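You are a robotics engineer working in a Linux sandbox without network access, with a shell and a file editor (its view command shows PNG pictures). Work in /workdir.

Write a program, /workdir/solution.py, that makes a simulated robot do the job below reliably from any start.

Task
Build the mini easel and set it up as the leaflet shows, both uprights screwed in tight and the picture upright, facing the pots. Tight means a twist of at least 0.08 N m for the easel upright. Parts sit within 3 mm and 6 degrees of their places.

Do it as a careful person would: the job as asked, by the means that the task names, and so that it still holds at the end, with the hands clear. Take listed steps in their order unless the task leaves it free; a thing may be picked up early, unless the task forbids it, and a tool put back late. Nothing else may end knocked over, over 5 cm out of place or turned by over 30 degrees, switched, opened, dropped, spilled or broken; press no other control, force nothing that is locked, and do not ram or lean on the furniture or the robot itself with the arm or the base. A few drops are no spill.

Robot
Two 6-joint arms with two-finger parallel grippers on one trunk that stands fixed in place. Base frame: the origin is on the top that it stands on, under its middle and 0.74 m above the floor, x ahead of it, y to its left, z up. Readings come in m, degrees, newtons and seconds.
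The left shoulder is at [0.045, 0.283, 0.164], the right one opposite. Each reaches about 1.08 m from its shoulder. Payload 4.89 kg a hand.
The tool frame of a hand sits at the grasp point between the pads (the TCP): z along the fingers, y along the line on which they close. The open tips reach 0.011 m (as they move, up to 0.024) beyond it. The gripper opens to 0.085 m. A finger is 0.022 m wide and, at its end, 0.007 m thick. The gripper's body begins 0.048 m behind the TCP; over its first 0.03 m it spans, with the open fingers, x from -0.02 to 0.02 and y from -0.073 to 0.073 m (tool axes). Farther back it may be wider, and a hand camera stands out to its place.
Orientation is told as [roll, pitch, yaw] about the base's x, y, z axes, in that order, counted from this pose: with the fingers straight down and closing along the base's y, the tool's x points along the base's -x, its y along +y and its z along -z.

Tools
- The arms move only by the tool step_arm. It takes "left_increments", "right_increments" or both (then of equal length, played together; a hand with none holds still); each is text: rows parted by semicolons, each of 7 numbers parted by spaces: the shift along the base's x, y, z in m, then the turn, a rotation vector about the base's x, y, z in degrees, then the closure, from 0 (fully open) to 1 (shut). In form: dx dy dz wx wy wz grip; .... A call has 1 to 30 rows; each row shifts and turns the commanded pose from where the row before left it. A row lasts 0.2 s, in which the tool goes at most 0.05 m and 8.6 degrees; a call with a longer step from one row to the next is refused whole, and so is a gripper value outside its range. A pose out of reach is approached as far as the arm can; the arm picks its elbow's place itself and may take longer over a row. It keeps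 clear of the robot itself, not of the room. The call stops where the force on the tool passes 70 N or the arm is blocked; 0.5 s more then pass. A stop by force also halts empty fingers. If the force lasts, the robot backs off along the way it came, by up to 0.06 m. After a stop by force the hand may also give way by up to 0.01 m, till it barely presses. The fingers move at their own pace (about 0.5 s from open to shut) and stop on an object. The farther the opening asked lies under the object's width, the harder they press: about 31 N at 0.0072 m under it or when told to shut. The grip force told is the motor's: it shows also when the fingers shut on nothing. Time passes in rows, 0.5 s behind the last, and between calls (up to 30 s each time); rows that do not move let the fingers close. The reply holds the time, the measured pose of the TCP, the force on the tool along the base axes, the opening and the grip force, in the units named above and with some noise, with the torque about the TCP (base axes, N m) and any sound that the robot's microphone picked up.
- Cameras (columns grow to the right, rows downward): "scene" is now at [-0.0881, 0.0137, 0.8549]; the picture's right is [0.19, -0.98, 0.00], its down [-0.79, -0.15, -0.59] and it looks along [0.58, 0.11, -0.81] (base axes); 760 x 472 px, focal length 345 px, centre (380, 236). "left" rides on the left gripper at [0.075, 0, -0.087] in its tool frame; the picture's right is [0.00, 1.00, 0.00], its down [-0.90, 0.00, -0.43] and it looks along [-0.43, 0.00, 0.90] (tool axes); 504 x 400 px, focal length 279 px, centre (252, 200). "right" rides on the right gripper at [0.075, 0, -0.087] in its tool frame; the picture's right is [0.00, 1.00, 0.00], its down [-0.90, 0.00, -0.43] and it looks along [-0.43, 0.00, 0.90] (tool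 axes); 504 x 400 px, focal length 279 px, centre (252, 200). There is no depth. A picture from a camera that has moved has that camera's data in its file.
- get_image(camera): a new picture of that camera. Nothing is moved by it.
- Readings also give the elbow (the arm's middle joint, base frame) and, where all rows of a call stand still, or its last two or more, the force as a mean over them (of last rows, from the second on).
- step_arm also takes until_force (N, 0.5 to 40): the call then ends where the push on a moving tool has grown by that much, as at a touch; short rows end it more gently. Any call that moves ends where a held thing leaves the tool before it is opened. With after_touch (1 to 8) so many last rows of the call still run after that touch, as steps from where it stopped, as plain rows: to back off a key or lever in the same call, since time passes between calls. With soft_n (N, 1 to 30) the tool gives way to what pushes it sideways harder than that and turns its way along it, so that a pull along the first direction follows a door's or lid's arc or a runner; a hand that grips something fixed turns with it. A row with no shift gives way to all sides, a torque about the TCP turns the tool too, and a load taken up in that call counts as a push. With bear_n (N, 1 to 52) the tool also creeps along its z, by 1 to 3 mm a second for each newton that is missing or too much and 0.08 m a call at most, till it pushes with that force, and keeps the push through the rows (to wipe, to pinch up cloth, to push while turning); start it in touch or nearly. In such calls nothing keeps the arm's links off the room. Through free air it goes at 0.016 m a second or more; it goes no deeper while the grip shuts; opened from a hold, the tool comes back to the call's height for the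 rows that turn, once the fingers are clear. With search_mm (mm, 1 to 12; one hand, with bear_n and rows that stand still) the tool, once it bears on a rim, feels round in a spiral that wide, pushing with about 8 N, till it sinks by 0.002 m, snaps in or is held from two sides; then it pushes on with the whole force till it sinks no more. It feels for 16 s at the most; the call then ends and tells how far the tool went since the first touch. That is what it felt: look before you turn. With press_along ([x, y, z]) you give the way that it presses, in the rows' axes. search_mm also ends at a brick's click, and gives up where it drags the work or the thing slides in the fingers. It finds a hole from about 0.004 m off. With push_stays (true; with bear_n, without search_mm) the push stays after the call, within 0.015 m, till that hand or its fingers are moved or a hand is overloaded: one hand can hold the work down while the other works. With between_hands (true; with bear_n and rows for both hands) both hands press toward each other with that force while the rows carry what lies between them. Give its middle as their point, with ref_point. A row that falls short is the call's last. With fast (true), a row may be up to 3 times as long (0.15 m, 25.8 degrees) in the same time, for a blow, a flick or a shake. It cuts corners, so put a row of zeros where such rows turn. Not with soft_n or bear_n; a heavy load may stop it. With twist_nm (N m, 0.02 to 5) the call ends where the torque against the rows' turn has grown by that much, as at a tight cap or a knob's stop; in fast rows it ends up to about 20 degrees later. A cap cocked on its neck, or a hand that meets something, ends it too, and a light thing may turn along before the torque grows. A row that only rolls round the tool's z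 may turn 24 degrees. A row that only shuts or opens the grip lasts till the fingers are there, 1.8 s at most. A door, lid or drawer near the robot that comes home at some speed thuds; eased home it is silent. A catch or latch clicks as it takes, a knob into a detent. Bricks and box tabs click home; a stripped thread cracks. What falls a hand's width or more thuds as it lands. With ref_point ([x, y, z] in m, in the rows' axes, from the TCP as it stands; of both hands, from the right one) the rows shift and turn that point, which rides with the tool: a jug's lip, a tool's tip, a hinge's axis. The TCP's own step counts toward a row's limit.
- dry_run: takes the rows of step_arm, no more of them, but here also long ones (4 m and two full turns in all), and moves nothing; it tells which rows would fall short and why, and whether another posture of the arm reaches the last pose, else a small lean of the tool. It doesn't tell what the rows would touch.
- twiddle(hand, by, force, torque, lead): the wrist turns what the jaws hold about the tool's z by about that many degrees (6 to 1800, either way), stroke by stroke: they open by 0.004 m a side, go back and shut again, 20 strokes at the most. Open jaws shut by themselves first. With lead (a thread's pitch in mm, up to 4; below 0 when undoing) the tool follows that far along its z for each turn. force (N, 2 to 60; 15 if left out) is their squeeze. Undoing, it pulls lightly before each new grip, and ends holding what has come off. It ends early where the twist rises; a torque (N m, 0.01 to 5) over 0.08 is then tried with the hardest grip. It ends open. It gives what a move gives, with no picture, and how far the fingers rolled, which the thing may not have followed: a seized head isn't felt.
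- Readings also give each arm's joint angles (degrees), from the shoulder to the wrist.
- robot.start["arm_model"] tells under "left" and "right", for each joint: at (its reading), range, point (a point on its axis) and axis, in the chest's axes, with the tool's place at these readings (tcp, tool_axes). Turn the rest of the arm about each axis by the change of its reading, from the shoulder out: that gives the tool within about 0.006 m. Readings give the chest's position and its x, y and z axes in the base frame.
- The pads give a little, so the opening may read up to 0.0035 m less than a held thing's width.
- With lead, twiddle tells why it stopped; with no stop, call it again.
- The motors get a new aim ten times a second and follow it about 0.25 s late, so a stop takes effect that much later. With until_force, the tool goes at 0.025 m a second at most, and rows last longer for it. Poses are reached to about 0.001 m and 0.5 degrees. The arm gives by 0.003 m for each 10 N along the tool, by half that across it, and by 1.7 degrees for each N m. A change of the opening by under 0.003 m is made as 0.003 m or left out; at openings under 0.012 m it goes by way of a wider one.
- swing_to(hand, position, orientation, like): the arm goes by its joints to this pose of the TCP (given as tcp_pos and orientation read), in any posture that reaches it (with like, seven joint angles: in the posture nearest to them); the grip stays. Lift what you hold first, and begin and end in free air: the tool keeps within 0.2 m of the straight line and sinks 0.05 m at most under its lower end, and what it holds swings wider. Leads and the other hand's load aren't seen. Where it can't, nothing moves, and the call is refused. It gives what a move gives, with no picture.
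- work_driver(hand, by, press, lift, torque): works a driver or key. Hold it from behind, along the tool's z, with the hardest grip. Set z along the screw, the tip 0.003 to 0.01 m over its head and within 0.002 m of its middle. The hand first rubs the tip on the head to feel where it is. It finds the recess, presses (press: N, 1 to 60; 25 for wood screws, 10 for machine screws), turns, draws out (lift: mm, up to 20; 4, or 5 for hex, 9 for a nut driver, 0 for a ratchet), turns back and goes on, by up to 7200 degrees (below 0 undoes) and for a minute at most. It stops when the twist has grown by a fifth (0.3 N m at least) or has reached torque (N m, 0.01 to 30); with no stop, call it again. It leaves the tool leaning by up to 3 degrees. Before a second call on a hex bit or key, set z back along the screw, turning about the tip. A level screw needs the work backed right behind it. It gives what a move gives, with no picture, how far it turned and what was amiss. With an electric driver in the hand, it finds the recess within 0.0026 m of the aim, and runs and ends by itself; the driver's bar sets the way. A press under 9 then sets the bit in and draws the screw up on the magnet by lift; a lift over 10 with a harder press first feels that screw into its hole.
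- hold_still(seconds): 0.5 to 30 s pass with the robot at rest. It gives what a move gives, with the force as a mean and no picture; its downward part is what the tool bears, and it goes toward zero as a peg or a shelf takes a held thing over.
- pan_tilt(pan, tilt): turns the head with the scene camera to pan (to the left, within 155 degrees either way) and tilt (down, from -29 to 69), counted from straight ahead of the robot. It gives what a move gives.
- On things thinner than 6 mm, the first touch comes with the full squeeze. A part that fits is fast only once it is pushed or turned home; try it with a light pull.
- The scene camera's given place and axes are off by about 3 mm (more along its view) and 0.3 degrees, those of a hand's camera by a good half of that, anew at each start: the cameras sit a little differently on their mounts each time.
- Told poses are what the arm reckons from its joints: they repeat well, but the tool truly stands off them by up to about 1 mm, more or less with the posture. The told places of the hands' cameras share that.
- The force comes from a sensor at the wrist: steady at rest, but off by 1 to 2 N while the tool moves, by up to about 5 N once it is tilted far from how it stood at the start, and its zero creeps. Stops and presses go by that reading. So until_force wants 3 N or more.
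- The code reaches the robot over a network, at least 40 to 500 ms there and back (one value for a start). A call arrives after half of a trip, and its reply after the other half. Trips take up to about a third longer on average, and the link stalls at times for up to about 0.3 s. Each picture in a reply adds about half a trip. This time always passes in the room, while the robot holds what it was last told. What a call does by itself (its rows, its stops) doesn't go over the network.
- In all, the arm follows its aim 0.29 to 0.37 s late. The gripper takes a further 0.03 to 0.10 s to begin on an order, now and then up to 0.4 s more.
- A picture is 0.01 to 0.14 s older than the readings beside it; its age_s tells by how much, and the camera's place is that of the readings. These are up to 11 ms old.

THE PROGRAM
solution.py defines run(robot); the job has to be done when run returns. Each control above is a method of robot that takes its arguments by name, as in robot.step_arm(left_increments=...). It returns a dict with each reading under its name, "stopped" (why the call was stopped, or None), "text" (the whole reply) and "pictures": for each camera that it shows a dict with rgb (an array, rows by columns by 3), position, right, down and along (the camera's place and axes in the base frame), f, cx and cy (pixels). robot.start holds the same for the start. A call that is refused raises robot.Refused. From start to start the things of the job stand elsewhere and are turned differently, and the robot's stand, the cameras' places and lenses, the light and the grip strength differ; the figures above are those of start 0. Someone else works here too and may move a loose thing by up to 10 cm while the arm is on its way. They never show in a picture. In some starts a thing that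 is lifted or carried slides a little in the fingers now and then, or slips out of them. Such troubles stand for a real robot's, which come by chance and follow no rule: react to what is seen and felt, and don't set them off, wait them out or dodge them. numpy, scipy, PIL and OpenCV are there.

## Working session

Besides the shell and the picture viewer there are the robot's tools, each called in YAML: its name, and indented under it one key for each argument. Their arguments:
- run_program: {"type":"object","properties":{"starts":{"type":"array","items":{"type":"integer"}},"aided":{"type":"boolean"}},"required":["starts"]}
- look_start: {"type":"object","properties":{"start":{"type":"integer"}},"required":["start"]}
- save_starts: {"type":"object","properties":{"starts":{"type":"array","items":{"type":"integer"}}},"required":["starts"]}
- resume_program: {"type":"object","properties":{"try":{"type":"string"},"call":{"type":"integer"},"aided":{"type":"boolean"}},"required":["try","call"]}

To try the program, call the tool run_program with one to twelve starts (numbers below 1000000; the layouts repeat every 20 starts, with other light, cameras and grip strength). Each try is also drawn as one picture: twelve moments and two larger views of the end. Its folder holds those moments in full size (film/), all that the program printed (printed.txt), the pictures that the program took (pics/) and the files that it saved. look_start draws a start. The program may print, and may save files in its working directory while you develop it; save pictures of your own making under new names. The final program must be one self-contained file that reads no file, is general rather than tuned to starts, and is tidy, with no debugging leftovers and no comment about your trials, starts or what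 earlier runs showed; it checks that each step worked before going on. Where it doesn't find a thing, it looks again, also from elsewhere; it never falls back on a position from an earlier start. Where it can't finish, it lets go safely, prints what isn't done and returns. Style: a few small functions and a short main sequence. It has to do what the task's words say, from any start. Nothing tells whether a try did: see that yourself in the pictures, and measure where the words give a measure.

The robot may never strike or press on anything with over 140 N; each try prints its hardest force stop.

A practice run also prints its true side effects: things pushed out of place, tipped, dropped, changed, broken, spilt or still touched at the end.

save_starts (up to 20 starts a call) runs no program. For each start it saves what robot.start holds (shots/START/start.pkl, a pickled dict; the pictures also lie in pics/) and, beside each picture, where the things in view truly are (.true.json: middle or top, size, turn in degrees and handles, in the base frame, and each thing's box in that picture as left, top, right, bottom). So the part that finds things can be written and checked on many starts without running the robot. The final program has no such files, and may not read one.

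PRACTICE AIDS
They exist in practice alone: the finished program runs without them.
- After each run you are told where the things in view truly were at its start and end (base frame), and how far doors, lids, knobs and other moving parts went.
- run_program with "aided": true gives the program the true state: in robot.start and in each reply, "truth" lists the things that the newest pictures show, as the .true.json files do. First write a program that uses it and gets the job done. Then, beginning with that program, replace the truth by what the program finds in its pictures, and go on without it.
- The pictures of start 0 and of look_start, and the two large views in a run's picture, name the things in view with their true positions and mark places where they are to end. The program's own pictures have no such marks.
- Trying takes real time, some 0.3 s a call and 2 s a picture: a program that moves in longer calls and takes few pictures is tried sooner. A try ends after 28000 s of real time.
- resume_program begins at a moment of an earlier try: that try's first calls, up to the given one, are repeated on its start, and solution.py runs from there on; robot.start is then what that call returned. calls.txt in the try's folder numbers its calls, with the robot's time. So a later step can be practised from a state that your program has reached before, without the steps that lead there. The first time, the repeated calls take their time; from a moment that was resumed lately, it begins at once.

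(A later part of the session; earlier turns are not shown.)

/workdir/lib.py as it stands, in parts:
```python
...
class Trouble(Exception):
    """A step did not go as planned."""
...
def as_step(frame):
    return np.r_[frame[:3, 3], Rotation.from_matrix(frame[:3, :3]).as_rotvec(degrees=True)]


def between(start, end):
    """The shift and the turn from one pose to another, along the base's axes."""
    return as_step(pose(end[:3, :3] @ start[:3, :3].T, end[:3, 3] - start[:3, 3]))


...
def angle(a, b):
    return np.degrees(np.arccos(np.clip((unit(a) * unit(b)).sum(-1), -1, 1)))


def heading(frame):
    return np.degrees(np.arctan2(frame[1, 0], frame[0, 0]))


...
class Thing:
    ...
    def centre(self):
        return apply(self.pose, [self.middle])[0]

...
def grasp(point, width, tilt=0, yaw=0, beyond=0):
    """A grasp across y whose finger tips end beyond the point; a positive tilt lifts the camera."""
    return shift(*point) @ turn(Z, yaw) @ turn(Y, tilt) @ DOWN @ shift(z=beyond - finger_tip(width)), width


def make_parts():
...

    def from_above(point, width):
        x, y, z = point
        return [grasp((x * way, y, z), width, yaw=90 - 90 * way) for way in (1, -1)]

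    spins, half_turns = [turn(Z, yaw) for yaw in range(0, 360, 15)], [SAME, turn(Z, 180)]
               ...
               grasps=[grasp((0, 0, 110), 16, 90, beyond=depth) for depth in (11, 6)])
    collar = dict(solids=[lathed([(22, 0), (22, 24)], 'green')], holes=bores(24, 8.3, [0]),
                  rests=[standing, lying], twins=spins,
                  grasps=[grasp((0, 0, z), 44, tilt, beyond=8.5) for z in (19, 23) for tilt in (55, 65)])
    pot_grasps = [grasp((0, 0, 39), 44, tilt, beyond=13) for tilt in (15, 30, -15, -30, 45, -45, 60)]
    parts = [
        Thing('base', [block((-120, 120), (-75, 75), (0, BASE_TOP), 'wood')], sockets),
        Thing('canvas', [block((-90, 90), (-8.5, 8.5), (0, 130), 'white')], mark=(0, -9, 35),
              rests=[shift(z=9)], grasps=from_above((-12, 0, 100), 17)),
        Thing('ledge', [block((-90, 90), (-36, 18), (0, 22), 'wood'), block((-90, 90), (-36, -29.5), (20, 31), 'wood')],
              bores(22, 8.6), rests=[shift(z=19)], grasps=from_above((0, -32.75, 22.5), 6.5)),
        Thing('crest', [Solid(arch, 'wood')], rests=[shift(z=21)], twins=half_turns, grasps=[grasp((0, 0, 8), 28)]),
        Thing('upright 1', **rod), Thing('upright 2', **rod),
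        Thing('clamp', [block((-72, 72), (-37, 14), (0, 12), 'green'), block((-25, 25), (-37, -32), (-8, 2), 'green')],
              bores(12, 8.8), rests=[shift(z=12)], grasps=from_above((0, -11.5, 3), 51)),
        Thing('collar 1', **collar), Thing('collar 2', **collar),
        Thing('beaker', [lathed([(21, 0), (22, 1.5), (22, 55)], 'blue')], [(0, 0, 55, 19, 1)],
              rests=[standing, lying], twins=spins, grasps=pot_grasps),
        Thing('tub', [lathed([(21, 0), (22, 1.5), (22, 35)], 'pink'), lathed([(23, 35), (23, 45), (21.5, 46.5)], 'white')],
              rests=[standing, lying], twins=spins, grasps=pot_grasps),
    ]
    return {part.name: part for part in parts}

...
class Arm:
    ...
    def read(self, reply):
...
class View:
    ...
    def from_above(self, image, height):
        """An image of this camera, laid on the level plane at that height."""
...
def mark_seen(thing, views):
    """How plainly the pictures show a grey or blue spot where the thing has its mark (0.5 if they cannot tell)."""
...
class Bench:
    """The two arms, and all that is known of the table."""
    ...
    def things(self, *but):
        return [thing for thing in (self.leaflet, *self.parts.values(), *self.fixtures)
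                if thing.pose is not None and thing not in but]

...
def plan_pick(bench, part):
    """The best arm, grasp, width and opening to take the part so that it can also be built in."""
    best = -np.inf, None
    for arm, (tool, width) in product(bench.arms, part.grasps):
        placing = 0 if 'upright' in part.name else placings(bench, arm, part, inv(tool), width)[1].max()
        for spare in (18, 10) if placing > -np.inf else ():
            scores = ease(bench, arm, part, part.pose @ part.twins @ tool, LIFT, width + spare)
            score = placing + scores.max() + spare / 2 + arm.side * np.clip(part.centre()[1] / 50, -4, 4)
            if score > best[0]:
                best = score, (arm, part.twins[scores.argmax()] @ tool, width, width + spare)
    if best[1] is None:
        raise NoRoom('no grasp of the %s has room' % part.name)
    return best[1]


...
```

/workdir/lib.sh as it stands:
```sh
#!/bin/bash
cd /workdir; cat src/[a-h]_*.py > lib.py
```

```bash
cd /workdir; python - <<'E'
p='/workdir/src/b_parts.py'; s=open(p).read()
s=s.replace('''    def from_above(point, width):
        x, y, z = point
        return [grasp((x * way, y, z), width, yaw=90 - 90 * way) for way in (1, -1)]
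''','''    def from_above(xs, y, z, width, tilts=(0,)):
        return [grasp((x * way, y, z + 11 * abs(np.sin(np.radians(tilt)))), width, tilt, 90 - 90 * way)
                for tilt in tilts for x in xs for way in (1, -1)]
''')
s=s.replace('from_above((-12, 0, 100), 17)','from_above([-12], 0, 100, 17, (0, 25, -25))')
s=s.replace('from_above((0, -32.75, 22.5), 6.5)','from_above([0], -32.75, 22.5, 6.5)')
s=s.replace('from_above((0, -11.5, 3), 51)','from_above((0, 25, -25, 50), -11.5, 3.5, 51, (0, 20, -20))')
s=s.replace('grasps=[grasp((0, 0, 8), 28)]','grasps=from_above((0, 25), 0, 6, 28, (0, 20, -20))[::2]')
open(p,'w').write(s)
p='/workdir/src/g_handle.py'; s=open(p).read()
s=s.replace('''    for arm, (tool, width) in product(bench.arms, part.grasps):
        placing = 0 if''','''    for arm, (rank, (tool, width)) in product(bench.arms, enumerate(part.grasps)):
        placing = 0 if''').replace("score = placing + scores.max() + spare / 2 +","score = placing + scores.max() + spare / 2 - rank / 2 +")
open(p,'w').write(s)
E
cat > src/x_debug.py <<'E'


# ================================================================ development wrapper
import pickle, sys, time, traceback
_log = open('log.txt', 'w'); _events = []; _state = {'n': 0, 't': 0, 'truth': [], 'bench': None}
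np.set_printoptions(precision=1, suppress=True, linewidth=200)
def _say(*a): _log.write('%3d %6.1f ' % (_state['n'], _state['t']) + ' '.join(map(str, a)) + '\n'); _log.flush()
def _show(T): return 'None' if T is None else '(%.1f %.1f %.1f) y%.1f l%.1f' % (*T[:3, 3], heading(T), angle(T[:3, 2], Z))
class _Robot:
    def __init__(s, r): s.r, s.start, s.Refused = r, r.start, r.Refused
    def __getattr__(s, name):
        def call(**k):
            _state['n'] += 1
            try: rep = getattr(s.r, name)(**k)
            except s.Refused as e: _say('REFUSED', name, e); raise
            _state['t'] = rep.get('time', _state['t'])
            if name == 'get_image': _state['truth'] = rep.get('truth') or []; _say('pic', k['camera']); return rep
            a = k.get('hand') or ('left' if 'left_increments' in k else 'right' if 'right_increments' in k else None)
            extra = [l for l in rep['text'].split('\n') if not l.startswith(('time', 'left_', 'right_', 'chest', 'head pan', 'left joints', 'right joints'))]
            f = sys._getframe(1); chain = []
            while f and len(chain) < 7: chain.append(f.f_code.co_name); f = f.f_back
            who = '<'.join(c for c in chain if c not in ('call', 'play', 'persist', 'run', '_run', 'install', 'go', 'wrapped', 'travel', 'reach'))[:34]
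            for h in ([a] if a else ['left', 'right']):
                _say(name[:4], h[0], who, len(k.get(h + '_increments', '').split(';')), {q: v for q, v in k.items() if 'incr' not in q and q != 'hand'} or '',
                     1000 * np.array(rep[h + '_tcp_pos']), np.array(rep[h + '_orientation']), 'F', np.array(rep[h + '_wrist_force']), 'op %.1f' % (1000 * rep[h + '_opening']), ' | '.join(extra).replace('; the commanded pose is now the measured one', '')[:200])
            return rep
        return call
def _snapshot():
    b = _state['bench']
    return {t.name + ('' if t.name != 'board' else str(i)): t.pose for i, t in enumerate(b.things())}
_fit = fit
def fit(group, views, things, spread, reach=12, pivot=None, calibrate=False):
    before = group[0].pose
    r = _fit(group, views, things, spread, reach, pivot, calibrate)
    t = group[0]; key = {'canvas': 'posy'}.get(t.name, t.name.split()[0])
    near = [1000 * np.array(u['centre']) for u in _state['truth'] if key in u['name'] and 'board' not in u['name']]
    err = min((t.centre() - c for c in near), key=norm) if near else ''
    who = sys._getframe(1).f_code.co_name
    if who != 'refine': _say('  fit', who, t.name, [v.key for v in views], '%.2f %.2f' % r, _show(t.pose), 'moved', between(before, t.pose), 'err', err, as_step(views[0].arm.mount) if calibrate else '')
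    _events.append(dict(n=_state['n'], who=who, name=t.name, views=[v.key for v in views], before=before, after=t.pose, r=r, poses=_snapshot(), mounts=[a.mount for a in _state['bench'].arms], spread=spread, reach=reach, pivot=pivot))
    return r
_refine = refine
def refine(thing, views, things, spreads, reach):
    r = _refine(thing, views, things, spreads, reach); key = {'canvas': 'posy'}.get(thing.name, thing.name.split()[0])
    near = [1000 * np.array(u['centre']) for u in _state['truth'] if key in u['name'] and 'board' not in u['name']]
    _say('  refine', thing.name, [v.key for v in views], '%.2f %.2f' % r, _show(thing.pose), 'mark %.2f' % mark_seen(thing, views), 'err', min((thing.centre() - c for c in near), key=norm) if near else '')
    _events.append(dict(n=_state['n'], who='refined', name=thing.name, views=[v.key for v in views], after=thing.pose, r=r, poses=_snapshot(), mounts=[a.mount for a in _state['bench'].arms]))
    return r
_spot = spot
def spot(thing, rest, views, things):
    r = _spot(thing, rest, views, things); _say('  spot', thing.name, '%.2f' % r[0], _show(r[1])); return r
_picture = Bench.picture; _views = {}
def _pic(self, arm=None):
    _state['bench'] = self
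    v = _picture(self, arm); v.key = '%03d_%s' % (_state['n'], arm.name if arm else 'scene')
    _views[v.key] = dict(tools=[a.pose for a in self.arms], openings=[a.opening for a in self.arms], tone=v.tone, held=[a.held and a.held.name for a in self.arms], poses=_snapshot())
    return v
Bench.picture = _pic
_init = Trouble.__init__
def _trouble(self, *a): _say('TROUBLE', *a); _init(self, *a)
Trouble.__init__ = _trouble
_run = run
def run(robot):
    t0 = time.process_time()
    try: _run(_Robot(robot))
    except Exception: traceback.print_exc(file=_log); _log.flush(); print('CRASH', traceback.format_exc()[-300:])
    pickle.dump((_events, _views), open('events.pkl', 'wb'))
    print('calls', _state['n'], 'time', _state['t'], 'cpu %.0f' % (time.process_time() - t0))
E
cat > mk.sh <<'E'
#!/bin/bash
cd /workdir; ./lib.sh; if [ "$1" = final ]; then cp lib.py solution.py; else cat lib.py src/x_debug.py $1 > solution.py; fi; python -m py_compile solution.py
E
chmod +x mk.sh; ./mk.sh; (python mock.py 1 2 3 4 5 6 7 8 9 10 > view/m1.txt & python mock.py 11 12 13 14 15 16 17 18 19 > view/m2.txt; wait; cat view/m1.txt view/m2.txt | uniq)
```

```text
== 1 t 824 pics 78 calls 218 cpu 16 leaf:l29 upri:r0 upri:l45 upri:r0 upri:l45 coll:r65 coll:r54 ledg:r0 canv:l0 clam:l9 cres:l0 beak:l14 tub:l29 leaf:l29
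== 2 t 813 pics 78 calls 215 cpu 14 leaf:l29 upri:r0 upri:l44 upri:r0 upri:l45 coll:r55 coll:r54 ledg:r0 canv:l0 clam:l0 cres:l0 beak:l15 tub:l30 leaf:l30
== 3 t 782 pics 78 calls 212 cpu 12 leaf:l29 upri:r0 upri:l44 upri:r0 upri:l45 coll:r54 coll:r54 ledg:r0 canv:l0 clam:l8 cres:l0 beak:l29 tub:l29 leaf:l29
== 4 t 750 pics 74 calls 198 cpu 13 upri:r0 upri:l44 upri:r0 upri:l45 coll:l54 coll:r54 ledg:r0 canv:l0 clam:l8 cres:l0 beak:l30 tub:l30
== 5 t 809 pics 78 calls 214 cpu 14 leaf:l29 upri:r0 upri:l44 upri:r0 upri:l44 coll:r55 coll:r55 ledg:r0 canv:l0 clam:l0 cres:l0 beak:l14 tub:l30 leaf:l29
== 6 t 824 pics 78 calls 218 cpu 14 leaf:l29 upri:r0 upri:l44 upri:r0 upri:l44 coll:r55 coll:r65 ledg:r0 canv:l0 clam:l0 cres:l0 beak:l30 tub:l45 leaf:l30
install: no grasp of the collar 2 has room
Not done: collar 2, ledge, canvas, clamp, crest, beaker, tub
== 7 t 502 pics 54 calls 97 cpu 11 upri:r0 upri:l44 upri:r0 upri:l45 coll:r55
== 8 t 798 pics 78 calls 214 cpu 13 leaf:l29 upri:r0 upri:l45 upri:r0 upri:l44 coll:r65 coll:r55 ledg:r0 canv:l0 clam:l0 cres:l0 beak:l14 tub:l30 leaf:l29
install: the right arm has no free way
Not done: collar 2, ledge, canvas, clamp, crest, beaker, tub
== 9 t 428 pics 44 calls 80 cpu 50 upri:r0 upri:l44 upri:r0 upri:l44 coll:r55
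install: the left arm has no free way
Not done: beaker, tub
== 10 t 764 pics 82 calls 198 cpu 10 leaf:l29 upri:r0 upri:l44 upri:r0 upri:l44 coll:r64 coll:r55 ledg:r0 canv:l0 clam:l8 cres:l0 beak:l14 beak:l15
== 11 t 786 pics 74 calls 204 cpu 13 upri:r0 upri:l44 upri:r0 upri:l44 coll:r55 coll:r55 ledg:r0 canv:l0 clam:l8 cres:l0 beak:l15 tub:l30
== 12 t 780 pics 78 calls 211 cpu 13 leaf:r29 upri:r0 upri:l44 upri:r0 upri:l44 coll:r65 coll:r55 ledg:r0 canv:l0 clam:l0 cres:l0 beak:l29 tub:l29 leaf:r29
== 13 t 749 pics 74 calls 197 cpu 12 upri:r0 upri:l45 upri:r0 upri:l45 coll:l55 coll:r65 ledg:r0 canv:l0 clam:l9 cres:l0 beak:l29 tub:l30
install: no grasp of the collar 1 has room
Not done: collar 1, collar 2, ledge, canvas, clamp, crest, beaker, tub
== 14 t 445 pics 50 calls 85 cpu 8 leaf:r29 upri:r0 upri:l44 upri:r0 upri:l45
== 15 t 792 pics 78 calls 213 cpu 16 leaf:l29 upri:r0 upri:l45 upri:r0 upri:l45 coll:l54 coll:r55 ledg:r0 canv:l0 clam:l0 cres:l0 beak:l15 tub:l30 leaf:r30
== 16 t 793 pics 78 calls 214 cpu 13 leaf:r29 upri:r0 upri:l45 upri:r0 upri:l45 coll:r54 coll:r54 ledg:r0 canv:l0 clam:l8 cres:l0 beak:l30 tub:l29 leaf:r29
== 17 t 821 pics 78 calls 218 cpu 15 leaf:l29 upri:r0 upri:l44 upri:r0 upri:l45 coll:r54 coll:r55 ledg:r0 canv:l0 clam:l0 cres:l0 beak:l29 tub:l30 leaf:l29
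install: no grasp of the ledge has room
Not done: ledge, canvas, clamp, crest, beaker, tub
== 18 t 559 pics 62 calls 121 cpu 8 leaf:l29 upri:r0 upri:l45 upri:r0 upri:l44 coll:r55 coll:r54
== 19 t 803 pics 78 calls 217 cpu 13 leaf:r29 upri:r0 upri:l44 upri:r0 upri:l44 coll:r55 coll:l55 ledg:r0 canv:l0 clam:l0 cres:l0 beak:l29 tub:l29 leaf:r29
```

run_program:
  starts: [4,0,11,13]
  aided: true

```text
start 4: the program ran to its end; ended at 624 s after 245 calls; force stops 0; side effects: te upright0 is still touched; picture: runs/015_start4/film.png
truly, at the start (base frame, m): easel base middle [0.444, 0.006, 0.013], turned 90.0 degrees; spacer collar middle [0.652, -0.008, 0.012], turned -45.0 degrees; spacer collar middle [0.621, -0.107, 0.012], turned 179.0 degrees; canvas ledge middle [0.515, -0.277, 0.035], turned -180.0 degrees; posy study canvas middle [0.444, 0.294, 0.074], turned 92.0 degrees; canvas clamp middle [0.695, 0.411, 0.011], turned 105.0 degrees; arched crest rail middle [0.587, 0.296, 0.037], turned -178.0 degrees; rinsing beaker middle [0.515, 0.368, 0.037], turned -117.0 degrees; paint tub middle [0.635, 0.128, 0.023], turned 67.0 degrees; easel upright middle [0.516, -0.391, 0.025], turned 90.0 degrees; easel upright middle [0.516, -0.343, 0.025], turned 90.0 degrees; canvas rest board middle [0.552, 0.298, 0.013], turned 92.0 degrees; upright rest board middle [0.515, -0.29, 0.013], turned 90.0 degrees; mini easel leaflet middle [0.213, -0.017, 0.133], turned 96.0 degrees
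truly, at the end (base frame, m): easel base middle [0.444, 0.006, 0.013], turned 90.0 degrees; spacer collar middle [0.652, -0.008, 0.012], turned -45.0 degrees; spacer collar middle [0.621, -0.107, 0.012], turned 179.0 degrees; canvas ledge middle [0.515, -0.277, 0.035], turned 180.0 degrees; posy study canvas middle [0.444, 0.294, 0.074], turned 92.0 degrees; canvas clamp middle [0.695, 0.411, 0.011], turned 105.0 degrees; arched crest rail middle [0.587, 0.296, 0.037], turned -178.0 degrees; rinsing beaker middle [0.515, 0.368, 0.037], turned -117.0 degrees; paint tub middle [0.635, 0.128, 0.023], turned 67.0 degrees; easel upright middle [0.541, -0.33, 0.359], turned 88.0 degrees; easel upright middle [0.516, -0.343, 0.025], turned 90.0 degrees; canvas rest board middle [0.552, 0.298, 0.013], turned 92.0 degrees; upright rest board middle [0.515, -0.29, 0.013], turned 90.0 degrees
install: the upright 1 has moved
install: the upright 1 has moved
install: the upright 1 has moved
install: the upright 1 has moved
install: the upright 1 has moved
Not done: upright 1, upright 2, collar 1, collar 2, ledge, canvas, clamp, crest, beaker, tub
calls 245 time 624.3 cpu 229

start 0: the program ran to its end; ended at 223 s after 102 calls; force stops 0; side effects: te upright1 is still touched; picture: runs/015_start0/film.png
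truly, at the start (base frame, m): easel base middle [0.508, 0.068, 0.013], turned -1.0 degrees; spacer collar middle [0.568, -0.069, 0.018], turned 71.0 degrees; spacer collar middle [0.506, -0.41, 0.012], turned 162.0 degrees; canvas ledge middle [0.506, -0.183, 0.035], turned 177.0 degrees; posy study canvas middle [0.432, 0.369, 0.074], turned 96.0 degrees; canvas clamp middle [0.606, 0.249, 0.015], turned -1.0 degrees; arched crest rail middle [0.574, 0.381, 0.037], turned -174.0 degrees; rinsing beaker middle [0.51, 0.458, 0.037], turned 96.0 degrees; paint tub middle [0.319, 0.494, 0.023], turned -36.0 degrees; easel upright middle [0.5, -0.297, 0.025], turned 87.0 degrees; easel upright middle [0.503, -0.249, 0.025], turned 87.0 degrees; mini easel leaflet middle [0.202, 0.144, 0.133], turned 96.0 degrees; upright rest board middle [0.505, -0.196, 0.013], turned 87.0 degrees; canvas rest board middle [0.539, 0.381, 0.013], turned 96.0 degrees
truly, at the end (base frame, m): easel base middle [0.508, 0.068, 0.013], turned -1.0 degrees; spacer collar middle [0.568, -0.069, 0.018], turned 71.0 degrees; spacer collar middle [0.506, -0.41, 0.012], turned 162.0 degrees; canvas ledge middle [0.506, -0.183, 0.035], turned 177.0 degrees; posy study canvas middle [0.432, 0.369, 0.074], turned 96.0 degrees; canvas clamp middle [0.606, 0.249, 0.015], turned -1.0 degrees; arched crest rail middle [0.574, 0.381, 0.037], turned -174.0 degrees; rinsing beaker middle [0.51, 0.458, 0.037], turned 96.0 degrees; paint tub middle [0.319, 0.494, 0.023], turned -36.0 degrees; easel upright middle [0.5, -0.297, 0.025], turned 87.0 degrees; easel upright middle [0.542, -0.33, 0.358], turned 85.0 degrees; canvas rest board middle [0.539, 0.381, 0.013], turned 96.0 degrees; upright rest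 board middle [0.505, -0.196, 0.013], turned 87.0 degrees
install: the upright 1 has moved
install: the upright 1 has moved
install: the upright 1 has moved
install: the upright 1 has moved
install: the upright 1 has moved
Not done: upright 1, upright 2, collar 1, collar 2, ledge, canvas, clamp, crest, beaker, tub
calls 102 time 223.4 cpu 20

start 11: the program ran to its end; ended at 184 s after 89 calls; force stops 0; side effects: none; picture: runs/015_start11/film.png
truly, at the start (base frame, m): easel base middle [0.495, -0.059, 0.013], turned 93.0 degrees; spacer collar middle [0.463, -0.526, 0.012], turned -23.0 degrees; spacer collar middle [0.524, -0.219, 0.02], turned -88.0 degrees; canvas ledge middle [0.52, -0.331, 0.035], turned 177.0 degrees; posy study canvas middle [0.375, 0.236, 0.074], turned 89.0 degrees; canvas clamp middle [0.647, -0.024, 0.006], turned 58.0 degrees; arched crest rail middle [0.518, 0.231, 0.037], turned 179.0 degrees; rinsing beaker middle [0.464, 0.315, 0.037], turned 89.0 degrees; paint tub middle [0.364, 0.445, 0.023], turned 135.0 degrees; easel upright middle [0.515, -0.445, 0.025], turned 87.0 degrees; easel upright middle [0.517, -0.397, 0.025], turned 87.0 degrees; canvas rest board middle [0.483, 0.234, 0.013], turned 89.0 degrees; upright rest board middle [0.52, -0.344, 0.013], turned 87.0 degrees; mini easel leaflet middle [0.19, -0.002, 0.133], turned 88.0 degrees
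truly, at the end (base frame, m): easel base middle [0.495, -0.059, 0.013], turned 93.0 degrees; spacer collar middle [0.463, -0.526, 0.012], turned -23.0 degrees; spacer collar middle [0.524, -0.219, 0.02], turned -88.0 degrees; canvas ledge middle [0.52, -0.331, 0.035], turned 177.0 degrees; posy study canvas middle [0.375, 0.237, 0.074], turned 89.0 degrees; canvas clamp middle [0.647, -0.024, 0.006], turned 58.0 degrees; arched crest rail middle [0.518, 0.231, 0.037], turned 179.0 degrees; rinsing beaker middle [0.464, 0.315, 0.037], turned 89.0 degrees; paint tub middle [0.364, 0.445, 0.023], turned 135.0 degrees; easel upright middle [0.515, -0.445, 0.025], turned 87.0 degrees; easel upright middle [0.502, 0.09, 0.008], turned 90.0 degrees; upright rest board middle [0.52, -0.344, 0.013], turned 87.0 degrees; canvas rest board middle [0.483, 0.235, 0.013], turned 89.0 degrees
install: the upright 1 has moved
install: the upright 1 has moved
install: the upright 1 has moved
install: the fingers missed the upright 1
install: the fingers missed the upright 1
Not done: upright 1, upright 2, collar 1, collar 2, ledge, canvas, clamp, crest, beaker, tub
calls 89 time 183.8 cpu 19

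start 13: the program ran to its end; ended at 632 s after 254 calls; force stops 0; side effects: te upright1 is still touched; picture: runs/015_start13/film.png
truly, at the start (base frame, m): easel base middle [0.452, 0.034, 0.013], turned -99.0 degrees; spacer collar middle [0.621, 0.019, 0.012], turned 158.0 degrees; spacer collar middle [0.386, -0.208, 0.021], turned 76.0 degrees; canvas ledge middle [0.523, -0.283, 0.035], turned -169.0 degrees; posy study canvas middle [0.383, 0.313, 0.074], turned 94.0 degrees; canvas clamp middle [0.516, 0.505, 0.009], turned -77.0 degrees; arched crest rail middle [0.526, 0.32, 0.037], turned -176.0 degrees; rinsing beaker middle [0.447, 0.385, 0.037], turned -89.0 degrees; paint tub middle [0.592, 0.096, 0.023], turned -120.0 degrees; easel upright middle [0.546, -0.395, 0.025], turned 101.0 degrees; easel upright middle [0.537, -0.348, 0.025], turned 101.0 degrees; upright rest board middle [0.526, -0.296, 0.013], turned 101.0 degrees; canvas rest board middle [0.491, 0.321, 0.013], turned 94.0 degrees
truly, at the end (base frame, m): easel base middle [0.452, 0.034, 0.013], turned -99.0 degrees; spacer collar middle [0.621, 0.019, 0.012], turned 158.0 degrees; spacer collar middle [0.386, -0.208, 0.021], turned 76.0 degrees; canvas ledge middle [0.523, -0.283, 0.035], turned -169.0 degrees; posy study canvas middle [0.383, 0.313, 0.074], turned 94.0 degrees; canvas clamp middle [0.516, 0.505, 0.009], turned -77.0 degrees; arched crest rail middle [0.526, 0.32, 0.037], turned -176.0 degrees; rinsing beaker middle [0.447, 0.385, 0.037], turned -89.0 degrees; paint tub middle [0.592, 0.096, 0.023], turned -120.0 degrees; easel upright middle [0.546, -0.395, 0.025], turned 101.0 degrees; easel upright middle [0.542, -0.329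, 0.36], turned 88.0 degrees; upright rest board middle [0.526, -0.296, 0.013], turned 101.0 degrees; canvas rest board middle [0.491, 0.321, 0.013], turned 94.0 degrees
install: the upright 1 has moved
install: the upright 1 has moved
install: the upright 1 has moved
install: the upright 1 has moved
install: the upright 1 has moved
Not done: upright 1, upright 2, collar 1, collar 2, ledge, canvas, clamp, crest, beaker, tub
calls 254 time 632.2 cpu 226
```

```bash
cd /workdir; ls runs/015_start0; cut -c1-220 runs/015_start0/log.txt | head -150
```

```text
calls.txt
events.pkl
film
film.png
log.txt
pics
printed.txt
solution.py
  1    0.0 pic scene
  1    0.0   spot leaflet 0.76 (200.0 145.0 0.0) y95.4 l0.0
  1    0.0   refine leaflet ['001_scene'] 0.99 1.49 (200.2 145.3 -0.0) y95.6 l0.0 mark 0.50 err [-1.8  1.3 -1.7]
  1    0.0   spot base 0.66 (510.0 65.0 0.0) y177.2 l0.0
  1    0.0   refine base ['001_scene'] 0.97 1.97 (502.9 68.2 -0.0) y-1.1 l0.0 mark 0.50 err [-5.1  0.2 -0. ]
  1    0.0   spot canvas 0.68 (270.0 -687.5 9.0) y126.8 l0.0
  1    0.0   refine canvas ['001_scene'] 0.63 1.13 (271.3 -687.0 9.0) y124.3 l0.0 mark 0.50 err [ -160.7 -1056.      0. ]
  1    0.0   spot ledge 0.79 (506.9 -191.5 19.0) y176.0 l0.0
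  1    0.0   refine ledge ['001_scene'] 1.00 2.00 (501.6 -191.5 17.4) y176.3 l0.0 mark 0.50 err [-3.8  0.5 -2.1]
  1    0.0   spot crest 0.56 (452.5 -240.0 21.0) y175.1 l0.0
  1    0.0   refine crest ['001_scene'] 0.47 0.97 (453.6 -233.7 20.5) y176.6 l0.0 mark 0.50 err [-120.4 -614.7   -0.5]
  1    0.0   spot upright 1 0.82 (603.3 -253.9 20.0) y176.6 l90.0
  1    0.0   refine upright 1 ['001_scene'] 1.00 1.50 (604.5 -256.0 20.4) y-140.0 l90.0 mark 0.50 err [-6.8 -0.  -4.6]
  1    0.0   spot upright 2 0.81 (603.3 -303.9 20.0) y176.6 l90.0
  1    0.0   refine upright 2 ['001_scene'] 1.00 1.50 (603.7 -304.1 20.0) y176.1 l90.0 mark 0.50 err [-4.6 -0.6 -5. ]
  1    0.0   spot clamp 0.27 (591.3 216.6 12.0) y161.1 l0.0
  1    0.0   spot collar 1 0.71 (497.5 -407.5 5.0) y0.0 l0.0
  1    0.0   refine collar 1 ['001_scene'] 0.80 1.75 (496.5 -405.2 4.2) y0.1 l0.0 mark 0.50 err [-9.5  4.8  4.2]
  1    0.0   spot collar 1 0.69 (544.8 230.8 22.0) y50.0 l90.0
  1    0.0   refine collar 1 ['001_scene'] 0.27 0.92 (546.4 230.2 22.4) y76.3 l90.0 mark 0.50 err [-13.9 308.4   4.4]
  1    0.0   spot collar 2 0.67 (565.0 -67.5 5.0) y0.0 l0.0
  1    0.0   refine collar 2 ['001_scene'] 0.70 1.60 (563.4 -67.7 4.5) y0.0 l0.0 mark 0.50 err [-4.6  1.3 -1.5]
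  1    0.0   spot collar 2 0.69 (544.8 230.8 22.0) y50.0 l90.0
  1    0.0   refine collar 2 ['001_scene'] 0.27 0.92 (546.4 230.2 22.4) y76.3 l90.0 mark 0.50 err [-13.9 308.4   4.4]
  1    0.0   spot beaker 0.47 (525.0 470.0 5.0) y0.0 l0.0
  1    0.0   refine beaker ['001_scene'] 0.39 0.98 (525.1 470.2 5.0) y-0.0 l0.0 mark 0.50 err [15.1 12.2 -4.5]
  1    0.0   spot beaker 0.45 (514.2 459.5 22.0) y40.9 l90.0
  1    0.0   refine beaker ['001_scene'] 0.64 1.52 (555.3 495.2 21.8) y37.8 l90.0 mark 0.50 err [ 24.4  19.3 -15.2]
  1    0.0   spot tub 0.70 (242.5 -737.5 5.0) y0.0 l0.0
  1    0.0   refine tub ['001_scene'] 0.26 0.76 (245.1 -735.5 4.7) y0.0 l0.0 mark 0.50 err [  -73.9 -1229.5     5. ]
  1    0.0   spot tub 0.70 (217.9 -744.7 22.0) y18.0 l90.0
  1    0.0   refine tub ['001_scene'] 0.13 0.63 (263.5 -729.8 22.0) y-162.4 l90.0 mark 0.50 err [  -77.6 -1230.9    -1. ]
  2    8.1 step l park<survey<take_stock 6  [491.1 259.6 378.1] [ 0.  11.8 -0.2] F [-0.2  0.6  0.4] op 85.1 
  3   10.2 step r park<survey<take_stock 7  [ 541.1 -330.   378.8] [ 0.  11.9  0. ] F [ 0.8  1.2 -0.2] op 85.1 
  4   10.2 pic left
  5   10.2 pic right
  6   10.2 pic scene
  6   10.2   fit update leaflet ['004_left', '005_right', '006_scene'] 0.88 0.00 (201.6 144.9 -0.0) y96.0 l0.0 moved [ 1.4 -0.4 -0.  -0.   0.   0.4] err [-0.4  0.9 -1.7] 
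  6   10.2   fit update base ['004_left', '005_right', '006_scene'] 0.65 0.57 (506.5 69.1 -0.1) y-0.9 l0.0 moved [ 3.5  0.9 -0.1  0.  -0.   0.2] err [-1.5  1.1 -0.1] 
  6   10.2   fit update canvas ['004_left', '005_right', '006_scene'] 0.00 0.00 (271.3 -687.0 9.0) y124.3 l0.0 moved [0. 0. 0. 0. 0. 0.] err [ -160.7 -1056.      0. ] 
  6   10.2   fit update ledge ['004_left', '005_right', '006_scene'] 0.86 0.81 (504.0 -192.6 17.4) y176.6 l0.0 moved [ 2.4 -1.1 -0.   0.  -0.   0.3] err [-1.5 -0.6 -2.1] 
  6   10.2   fit update upright 1 ['004_left', '005_right', '006_scene'] 0.99 0.00 (608.9 -255.5 20.4) y-10.1 l90.0 moved [ 4.4  0.5  0.  -0.  -0.   0.2] err [-2.4 -0.  -4.6] 
  6   10.2   fit update upright 2 ['004_left', '005_right', '006_scene'] 0.98 0.00 (605.8 -304.0 20.0) y-2.5 l90.0 moved [ 2.1  0.1  0.  -0.  -0.  -0. ] err [-2.5 -0.5 -5. ] 
  6   10.2   fit update collar 1 ['004_left', '005_right', '006_scene'] 0.58 0.50 (503.2 -408.1 4.2) y0.0 l0.0 moved [ 6.8 -2.9 -0.  -0.   0.  -0. ] err [-2.8  1.9  4.2] 
  6   10.2   fit update collar 2 ['004_left', '005_right', '006_scene'] 0.58 0.41 (566.9 -67.9 4.5) y-0.0 l0.0 moved [ 3.5 -0.1 -0.   0.   0.  -0. ] err [-1.1  1.1 -1.5] 
  6   10.2   fit update beaker ['004_left', '005_right', '006_scene'] 0.46 0.62 (552.4 505.3 21.8) y-134.8 l90.0 moved [-2.9 10.1  0.  -0.   0.   2.4] err [ 22.3  28.5 -15.2] 
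  6   10.2   spot canvas 0.71 (432.5 372.5 9.0) y98.2 l0.0
  6   10.2   refine canvas ['004_left', '005_right', '006_scene'] 0.95 1.45 (432.3 369.6 4.8) y96.3 l0.0 mark 0.50 err [ 0.3  0.6 -4.2]
  6   10.2   spot crest 0.58 (570.0 377.5 21.0) y4.9 l0.0
  6   10.2   refine crest ['004_left', '005_right', '006_scene'] 0.99 1.49 (574.8 381.5 20.1) y6.3 l0.0 mark 0.50 err [ 0.8  0.5 -0.9]
  6   10.2   spot clamp 0.82 (605.0 259.0 12.0) y0.0 l0.0
  6   10.2   refine clamp ['004_left', '005_right', '006_scene'] 0.93 1.84 (606.9 259.9 9.0) y-1.5 l7.6 mark 0.50 err [ 0.9 -0.5 -3.4]
  6   10.2   spot beaker 0.66 (515.0 467.5 5.0) y0.0 l0.0
  6   10.2   refine beaker ['004_left', '005_right', '006_scene'] 0.86 1.75 (512.2 461.0 2.0) y0.2 l0.0 mark 0.50 err [ 2.2  3.  -7.5]
  6   10.2   spot tub 0.71 (317.5 500.0 5.0) y0.0 l0.0
  6   10.2   refine tub ['004_left', '005_right', '006_scene'] 0.88 1.31 (320.3 495.0 -1.7) y-1.1 l0.3 mark 0.50 err [ 1.4  0.9 -1.4]
  7   10.2 pic scene
  7   10.2   fit update leaflet ['007_scene'] 0.93 0.00 (199.4 145.5 -0.0) y96.0 l0.0 moved [-2.2  0.6 -0.   0.   0.   0. ] err [-2.6  1.5 -1.7] 
  7   10.2   fit update base ['007_scene'] 0.99 1.00 (502.8 68.3 -0.1) y-1.0 l0.0 moved [-3.6 -0.8 -0.   0.   0.  -0.2] err [-5.2  0.3 -0.1] 
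  7   10.2   fit update canvas ['007_scene'] 0.92 0.00 (431.6 369.6 4.8) y96.1 l0.0 moved [-0.7  0.  -0.  -0.  -0.  -0.2] err [-0.4  0.6 -4.2] 
  7   10.2   fit update ledge ['007_scene'] 1.00 1.00 (501.3 -191.6 17.4) y176.4 l0.0 moved [-2.7  1.  -0.  -0.   0.  -0.2] err [-4.2  0.4 -2.1] 
  7   10.2   fit update crest ['007_scene'] 0.60 0.00 (573.4 380.7 20.1) y6.6 l0.0 moved [-1.4 -0.8 -0.  -0.   0.   0.3] err [-0.6 -0.3 -0.9] 
  7   10.2   fit update upright 1 ['007_scene'] 1.00 0.00 (608.3 -256.0 20.4) y-18.8 l90.0 moved [-0.6 -0.5 -0.  -0.   0.  -0.2] err [-2.9 -0.2 -4.6] 
  7   10.2   fit update upright 2 ['007_scene'] 1.00 0.00 (605.8 -305.5 20.0) y-3.1 l90.0 moved [-0.  -1.5  0.  -0.  -0.  -0.3] err [-2.4 -1.4 -5. ] 
  7   10.2   fit update clamp ['007_scene'] 1.00 1.00 (604.9 260.0 9.0) y-1.6 l7.6 moved [-1.9  0.2 -0.  -0.   0.  -0.1] err [-1.1 -0.4 -3.4] 
  7   10.2   fit update collar 1 ['007_scene'] 0.80 0.90 (497.7 -405.5 4.2) y0.0 l0.0 moved [-5.5  2.6 -0.  -0.  -0.  -0. ] err [-8.3  4.5  4.2] 
  7   10.2   fit update collar 2 ['007_scene'] 0.70 0.80 (563.7 -68.0 4.5) y-0.1 l0.0 moved [-3.1 -0.1 -0.  -0.  -0.  -0. ] err [-4.3  1.  -1.5] 
  7   10.2   fit update beaker ['007_scene'] 0.87 1.00 (511.3 460.6 2.0) y0.3 l0.0 moved [-0.9 -0.4 -0.  -0.  -0.   0. ] err [ 1.3  2.6 -7.5] 
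  7   10.2   fit update tub ['007_scene'] 0.33 0.00 (318.2 496.0 -1.7) y-1.1 l0.3 moved [-2.2  1.  -0.  -0.  -0.  -0.1] err [-0.8  1.9 -1.4] 
  7   10.2   spot tub 0.71 (175.0 -737.5 5.0) y0.0 l0.0
  7   10.2   refine tub ['007_scene'] 0.00 0.50 (175.0 -737.5 5.0) y0.0 l0.0 mark 0.50 err [ -144.  -1231.5     5.2]
  7   10.2   spot tub 0.71 (182.2 -757.1 22.0) y108.0 l90.0
  7   10.2   refine tub ['007_scene'] 0.00 0.50 (182.2 -757.1 22.0) y108.0 l90.0 mark 0.50 err [ -144. -1229.    -1.]
  8   18.8 step l slide_leaflet 15  [111.1 136.8 317.3] [ 30.2   0.2 -83.7] F [-1.  -2.1 -0.3] op 40.3 
  9   18.8 pic left
  9   18.8   fit close_in leaflet ['009_left'] 0.87 0.00 (205.5 147.2 0.1) y96.0 l0.0 moved [ 6.1  1.7  0.1 -0.   0.   0. ] err [ 3.6  3.2 -1.6] 
  9   18.8   fit close_in leaflet ['009_left'] 0.87 0.00 (205.2 147.8 0.2) y96.0 l0.1 moved [-0.2  0.6  0.1 -0.   0.  -0. ] err [ 3.4  3.8 -1.5] 
 10   20.6 step l line<close_in<slide_leaflet 3  [127.5 138.9 300.5] [ 29.5  -0.3 -84.2] F [-1.5 -2.3  0. ] op 40.3 
 11   23.9 step l close_in<slide_leaflet 10 {'until_force': 6} [147.8 141.8 265.2] [ 30.    0.2 -84.1] F [-1.5 -3.1  0.1] op 40.3 
 12   25.2 step l fingers<take<close_in<slide_leafle 1  [147.9 141.8 264.8] [ 29.9   0.3 -83.7] F [-1.6 -2.6 -0.2] op 2.6 
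 13   29.4 step l line<slide_leaflet 17  [143.2   1.1 264.5] [ 30.    0.3 -89.8] F [-1.3 -1.7 -1. ] op 2.6 
 14   30.5 step l fingers<release<slide_leaflet 1  [143.4   0.6 265.3] [ 29.9   0.2 -89.8] F [-1.2 -2.6 -0.6] op 38.9 
 15   32.7 step l line<slide_leaflet 7  [113.4   0.9 317.6] [ 29.9   0.2 -89.8] F [-1.2 -2.5 -0.8] op 38.9 
 16   36.8 step l park<slide_leaflet 16  [540.7 329.2 379.2] [ 0.4 12.1  0.1] F [-0.2  1.2  0.5] op 38.9 
 17   40.5 step l calibrate 15  [502.9  87.5 206. ] [-0.1  0.  90.1] F [0.3 0.3 0.1] op 38.9 
 18   40.5 pic left
 19   46.9 step l calibrate 27  [503.4  50.3 205.5] [ -0.4   0.  -89.9] F [ 0.1  0.4 -0.1] op 38.9 
 20   46.9 pic left
 21   51.2 step l calibrate 16  [482.9  71.1 206.6] [  0.2  -0.1 169.9] F [ 0.5 -0.1 -0.1] op 38.9 
 22   51.2 pic left
 22   51.2   refine base ['018_left', '020_left', '022_left'] 0.53 1.32 (507.0 67.9 -0.0) y-1.1 l0.0 mark 0.50 err [-1.  -0.1 -0. ]
 22   51.2   fit calibrate base ['018_left', '020_left', '022_left'] 0.96 0.91 (507.1 68.0 -0.1) y-1.0 l0.0 moved [ 0.1  0.1 -0.1  0.  -0.   0.2] err [-0.9 -0.  -0.1] [-0.6  0.1 -3.1  0.1 -0.1 -0. ]
 23   58.4 step l park<calibrate 28  [540.9 331.5 377.7] [-0.1 11.8  0.1] F [0.2 0.7 0.3] op 38.9 
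 24   62.2 step r calibrate 15  [506.5  87.3 205.3] [ 0.1  0.2 90. ] F [ 0.2  0.  -0.2] op 85.1 
 25   62.2 pic right
 26   68.4 step r calibrate 26  [506.9  48.8 205.4] [  0.1   0.1 -90. ] F [-0.3 -0.3  0.1] op 85.1 
 27   68.4 pic right
 28   75.4 step r calibrate 30  [492.9  60.4 205.6] [  0.1   0.  123.7] F [ 1.  -0.1 -0.1] op 85.1 
 29   78.2 step r calibrate 10  [488.2  64.9 205.5] [   0.    -0.3 -170.2] F [ 0.  -0.8  0.1] op 85.1 
 30   78.2 pic right
 30   78.2   refine base ['025_right', '027_right', '030_right'] 0.76 1.63 (507.7 68.7 -0.6) y-0.8 l0.0 mark 0.50 err [-0.3  0.7 -0.6]
 30   78.2   fit calibrate base ['025_right', '027_right', '030_right'] 0.96 0.92 (507.6 68.3 -0.6) y-0.8 l0.0 moved [-0.2 -0.4 -0.   0.  -0.  -0. ] err [-0.4  0.3 -0.6] [ 0.   1.  -0.1 -0.  -0.  -0. ]
 31   82.2 step r look<measure 12  [ 511.9 -270.6  197.7] [ -0.1 -14.9 120.2] F [ 0.8 -0.4 -0.2] op 85.1 
 32   82.2 pic right
 33   85.3 step r look<measure 10  [ 434.7 -135.5  143.1] [ -0.2  40.1 120. ] F [-0.3 -0.8  1. ] op 85.1 
 34   85.3 pic right
 34   85.3   refine upright 1 ['032_right', '034_right'] 0.96 1.55 (609.4 -256.0 24.8) y-13.4 l90.0 mark 0.59 err [-1.9 -0.5 -0.2]
 34   85.3   refine upright 1 ['032_right', '034_right'] 0.96 1.55 (609.4 -256.1 24.9) y-12.5 l90.0 mark 0.59 err [-1.9 -0.5 -0.1]
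 35   91.1 step r fetch 20  [ 499.1 -249.3  112. ] [ 0.2  0.1 -3.5] F [0.  0.8 0.5] op 34.0 
 36   91.1 pic right
 36   91.1   fit close_in upright 1 ['036_right'] 0.98 0.00 (608.5 -255.8 24.9) y-15.2 l90.0 moved [-0.9  0.3 -0.   0.   0.   0. ] err [-2.8 -0.2 -0.1] 
 36   91.1   fit close_in upright 1 ['036_right'] 0.98 0.00 (608.5 -255.8 24.9) y-17.1 l90.0 moved [-0.  0. -0.  0.  0.  0.] err [-2.8 -0.2 -0.1] 
 37   92.8 step r line<close_in<fetch 3  [ 499.3 -249.1   92.8] [-0.4  0.1 -3.4] F [-0.4 -1.1  0.4] op 34.0 
 38   96.2 step r close_in<fetch 9 {'until_force': 6} [ 498.6 -249.1   42.9] [ 0.3 -0.3 -3.4] F [-0.5  0.1 -0.4] op 34.0 
 39   97.4 step r fingers<take<close_in<fetch 1  [ 498.7 -249.3   43. ] [ 0.2 -0.3 -3.4] F [-0.1 -0.5  0. ] op 15.5 
 40   99.5 step r line<fetch 7  [ 498.2 -248.6  112.9] [ 0.3 -0.3 -3.4] F [-0.7  0.1 -0.7] op 15.5 
 41  103.5 step r hand_over 16  [579.1 -80.6 370.3] [ -0.2  45.1 -89.9] F [ 0.7 -2.2  0.3] op 15.5 
 42  103.5 pic right
 42  103.5   fit measure_hold upright 1 ['042_right'] 0.92 0.00 (579.0 -144.5 278.8) y90.7 l44.7 moved [-0.1  0.5 -0.5 -0.1 -0.   0.1] err [-0.2  2.8  1.9] 
 42  103.5   fit measure_hold upright 1 ['042_right'] 0.92 0.00 (579.0 -144.1 278.4) y90.7 l44.6 moved [-0.   0.4 -0.4  0.1 -0.   0. ] err [-0.2  3.1  1.7] 
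 43  106.5 step l hand_over 10  [578.5  48.4 473.6] [-43.4  -9.9 -10.7] F [ 1.1  0.6 -0.7] op 36.0 
 44  106.5 pic left
 44  106.5   fit close_in upright 1 ['044_left'] 0.53 0.00 (578.3 -144.9 278.9) y90.7 l44.6 moved [-0.7 -0.8  0.5  0.  -0.   0. ] err [-0.8  2.3  2.2] 
 44  106.5   fit close_in upright 1 ['044_left'] 0.53 0.00 (578.2 -144.9 278.9) y90.7 l44.6 moved [-0.1 -0.   0.  -0.   0.  -0. ] err [-0.9  2.2  2.2] 
 44  106.5 TROUBLE the upright 1 has moved
 45  109.6 step l park<survey 10  [540.6 330.4 378.9] [-0.2 11.8 -0.3] F [0.7 0.3 0.7] op 36.0 
 46  113.8 step r park<survey 15  [ 542.  -330.4  378.2] [ 0.2 12.   0. ] F [ 0.9  0.4 -0.5] op 15.5 
 47  113.8 pic left
 48  113.8 pic right
 49  113.8 pic scene
 49  113.8   fit update leaflet ['047_left', '048_right', '049_scene'] 1.00 0.00 (195.6 -0.6 -0.0) y90.2 l0.0 moved [-5.7 -1.5 -0.  -0.   0.   0.2] err  
 49  113.8   fit update base ['047_left', '048_right', '049_scene'] 0.90 0.99 (506.7 67.6 -0.6) y-0.9 l0.0 moved [-0.9 -0.7 -0.   0.  -0.  -0.1] err [-1.3 -0.4 -0.6] 
 49  113.8   fit update canvas ['047_left', '048_right', '049_scene'] 0.91 0.00 (430.4 368.4 4.8) y96.2 l0.0 moved [-1.2 -1.2  0.  -0.   0.   0. ] err [-1.6 -0.6 -4.2] 
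 49  113.8   fit update ledge ['047_left', '048_right', '049_scene'] 0.91 0.73 (505.2 -192.0 17.3) y176.6 l0.0 moved [ 3.9 -0.4 -0.   0.  -0.   0.2] err [-0.3  0.  -2.2] 
 49  113.8   fit update crest ['047_left', '048_right', '049_scene'] 0.89 0.00 (573.7 381.1 20.1) y6.2 l0.0 moved [ 0.3  0.4 -0.   0.   0.  -0.5] err [-0.3  0.1 -0.9] 
 49  113.8   fit update upright 2 ['047_left', '048_right', '049_scene'] 0.96 0.00 (606.8 -303.2 20.0) y-2.3 l90.0 moved [ 1.   2.3 -0.   0.  -0.   0.3] err [-1.5  0.3 -5. ] 
 49  113.8   fit update clamp ['047_left', '048_right', '049_scene'] 0.93 0.91 (606.5 258.5 9.0) y-1.0 l7.6 moved [ 1.5 -1.5 -0.  -0.  -0.   0.6] err [ 0.6 -1.9 -3.5] 
 49  113.8   fit update collar 1 ['047_left', '048_right', '049_scene'] 0.53 0.46 (504.6 -408.1 4.2) y-0.1 l0.0 moved [ 6.8 -2.7 -0.  -0.   0.  -0.1] err [-1.4  1.9  4.2] 
 49  113.8   fit update collar 2 ['047_left', '048_right', '049_scene'] 0.69 0.72 (567.2 -67.9 4.5) y-0.3 l0.0 moved [ 3.5  0.1 -0.  -0.  -0.  -0.2] err [-0.8  1.1 -1.5] 
 49  113.8   fit update beaker ['047_left', '048_right', '049_scene'] 0.98 0.97 (510.6 460.0 2.0) y-0.0 l0.0 moved [-0.7 -0.5 -0.  -0.   0.  -0.3] err [ 0.6  2.  -7.5] 
 49  113.8   spot collar 1 0.72 (505.0 -410.0 5.0) y0.0 l0.0
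 49  113.8   refine collar 1 ['047_left', '048_right', '049_scene'] 0.81 1.58 (505.2 -411.2 -0.7) y-0.5 l5.6 mark 0.50 err [-0.7 -0.1 -0.8]
 49  113.8   spot collar 1 0.62 (496.5 -417.9 22.0) y60.0 l90.0
 49  113.8   refine collar 1 ['047_left', '048_right', '049_scene'] 0.37 0.87 (498.3 -422.2 22.4) y87.8 l90.0 mark 0.50 err [-1.8 -1.8 10.4]
 49  113.8   spot tub 0.71 (177.5 -737.5 5.0) y0.0 l0.0
 49  113.8   refine tub ['047_left', '048_right', '049_scene'] 0.00 0.50 (177.5 -737.5 5.0) y0.0 l0.0 mark 0.50 err [ -141.5 -1231.5     5.2]
 49  113.8   spot tub 0.71 (149.5 -738.6 22.0) y9.0 l90.0
 49  113.8   refine tub ['047_left', '048_right', '049_scene'] 0.00 0.50 (149.5 -738.6 22.0) y9.0 l90.0 mark 0.50 err [ -146.5 -1229.     -1. ]
 50  118.6 step l survey 8  [560.2  99.3 347.8] [ 0.4 11.9  0.3] F [-0.2  1.   0.8] op 36.0 
 51  118.6 pic left
```

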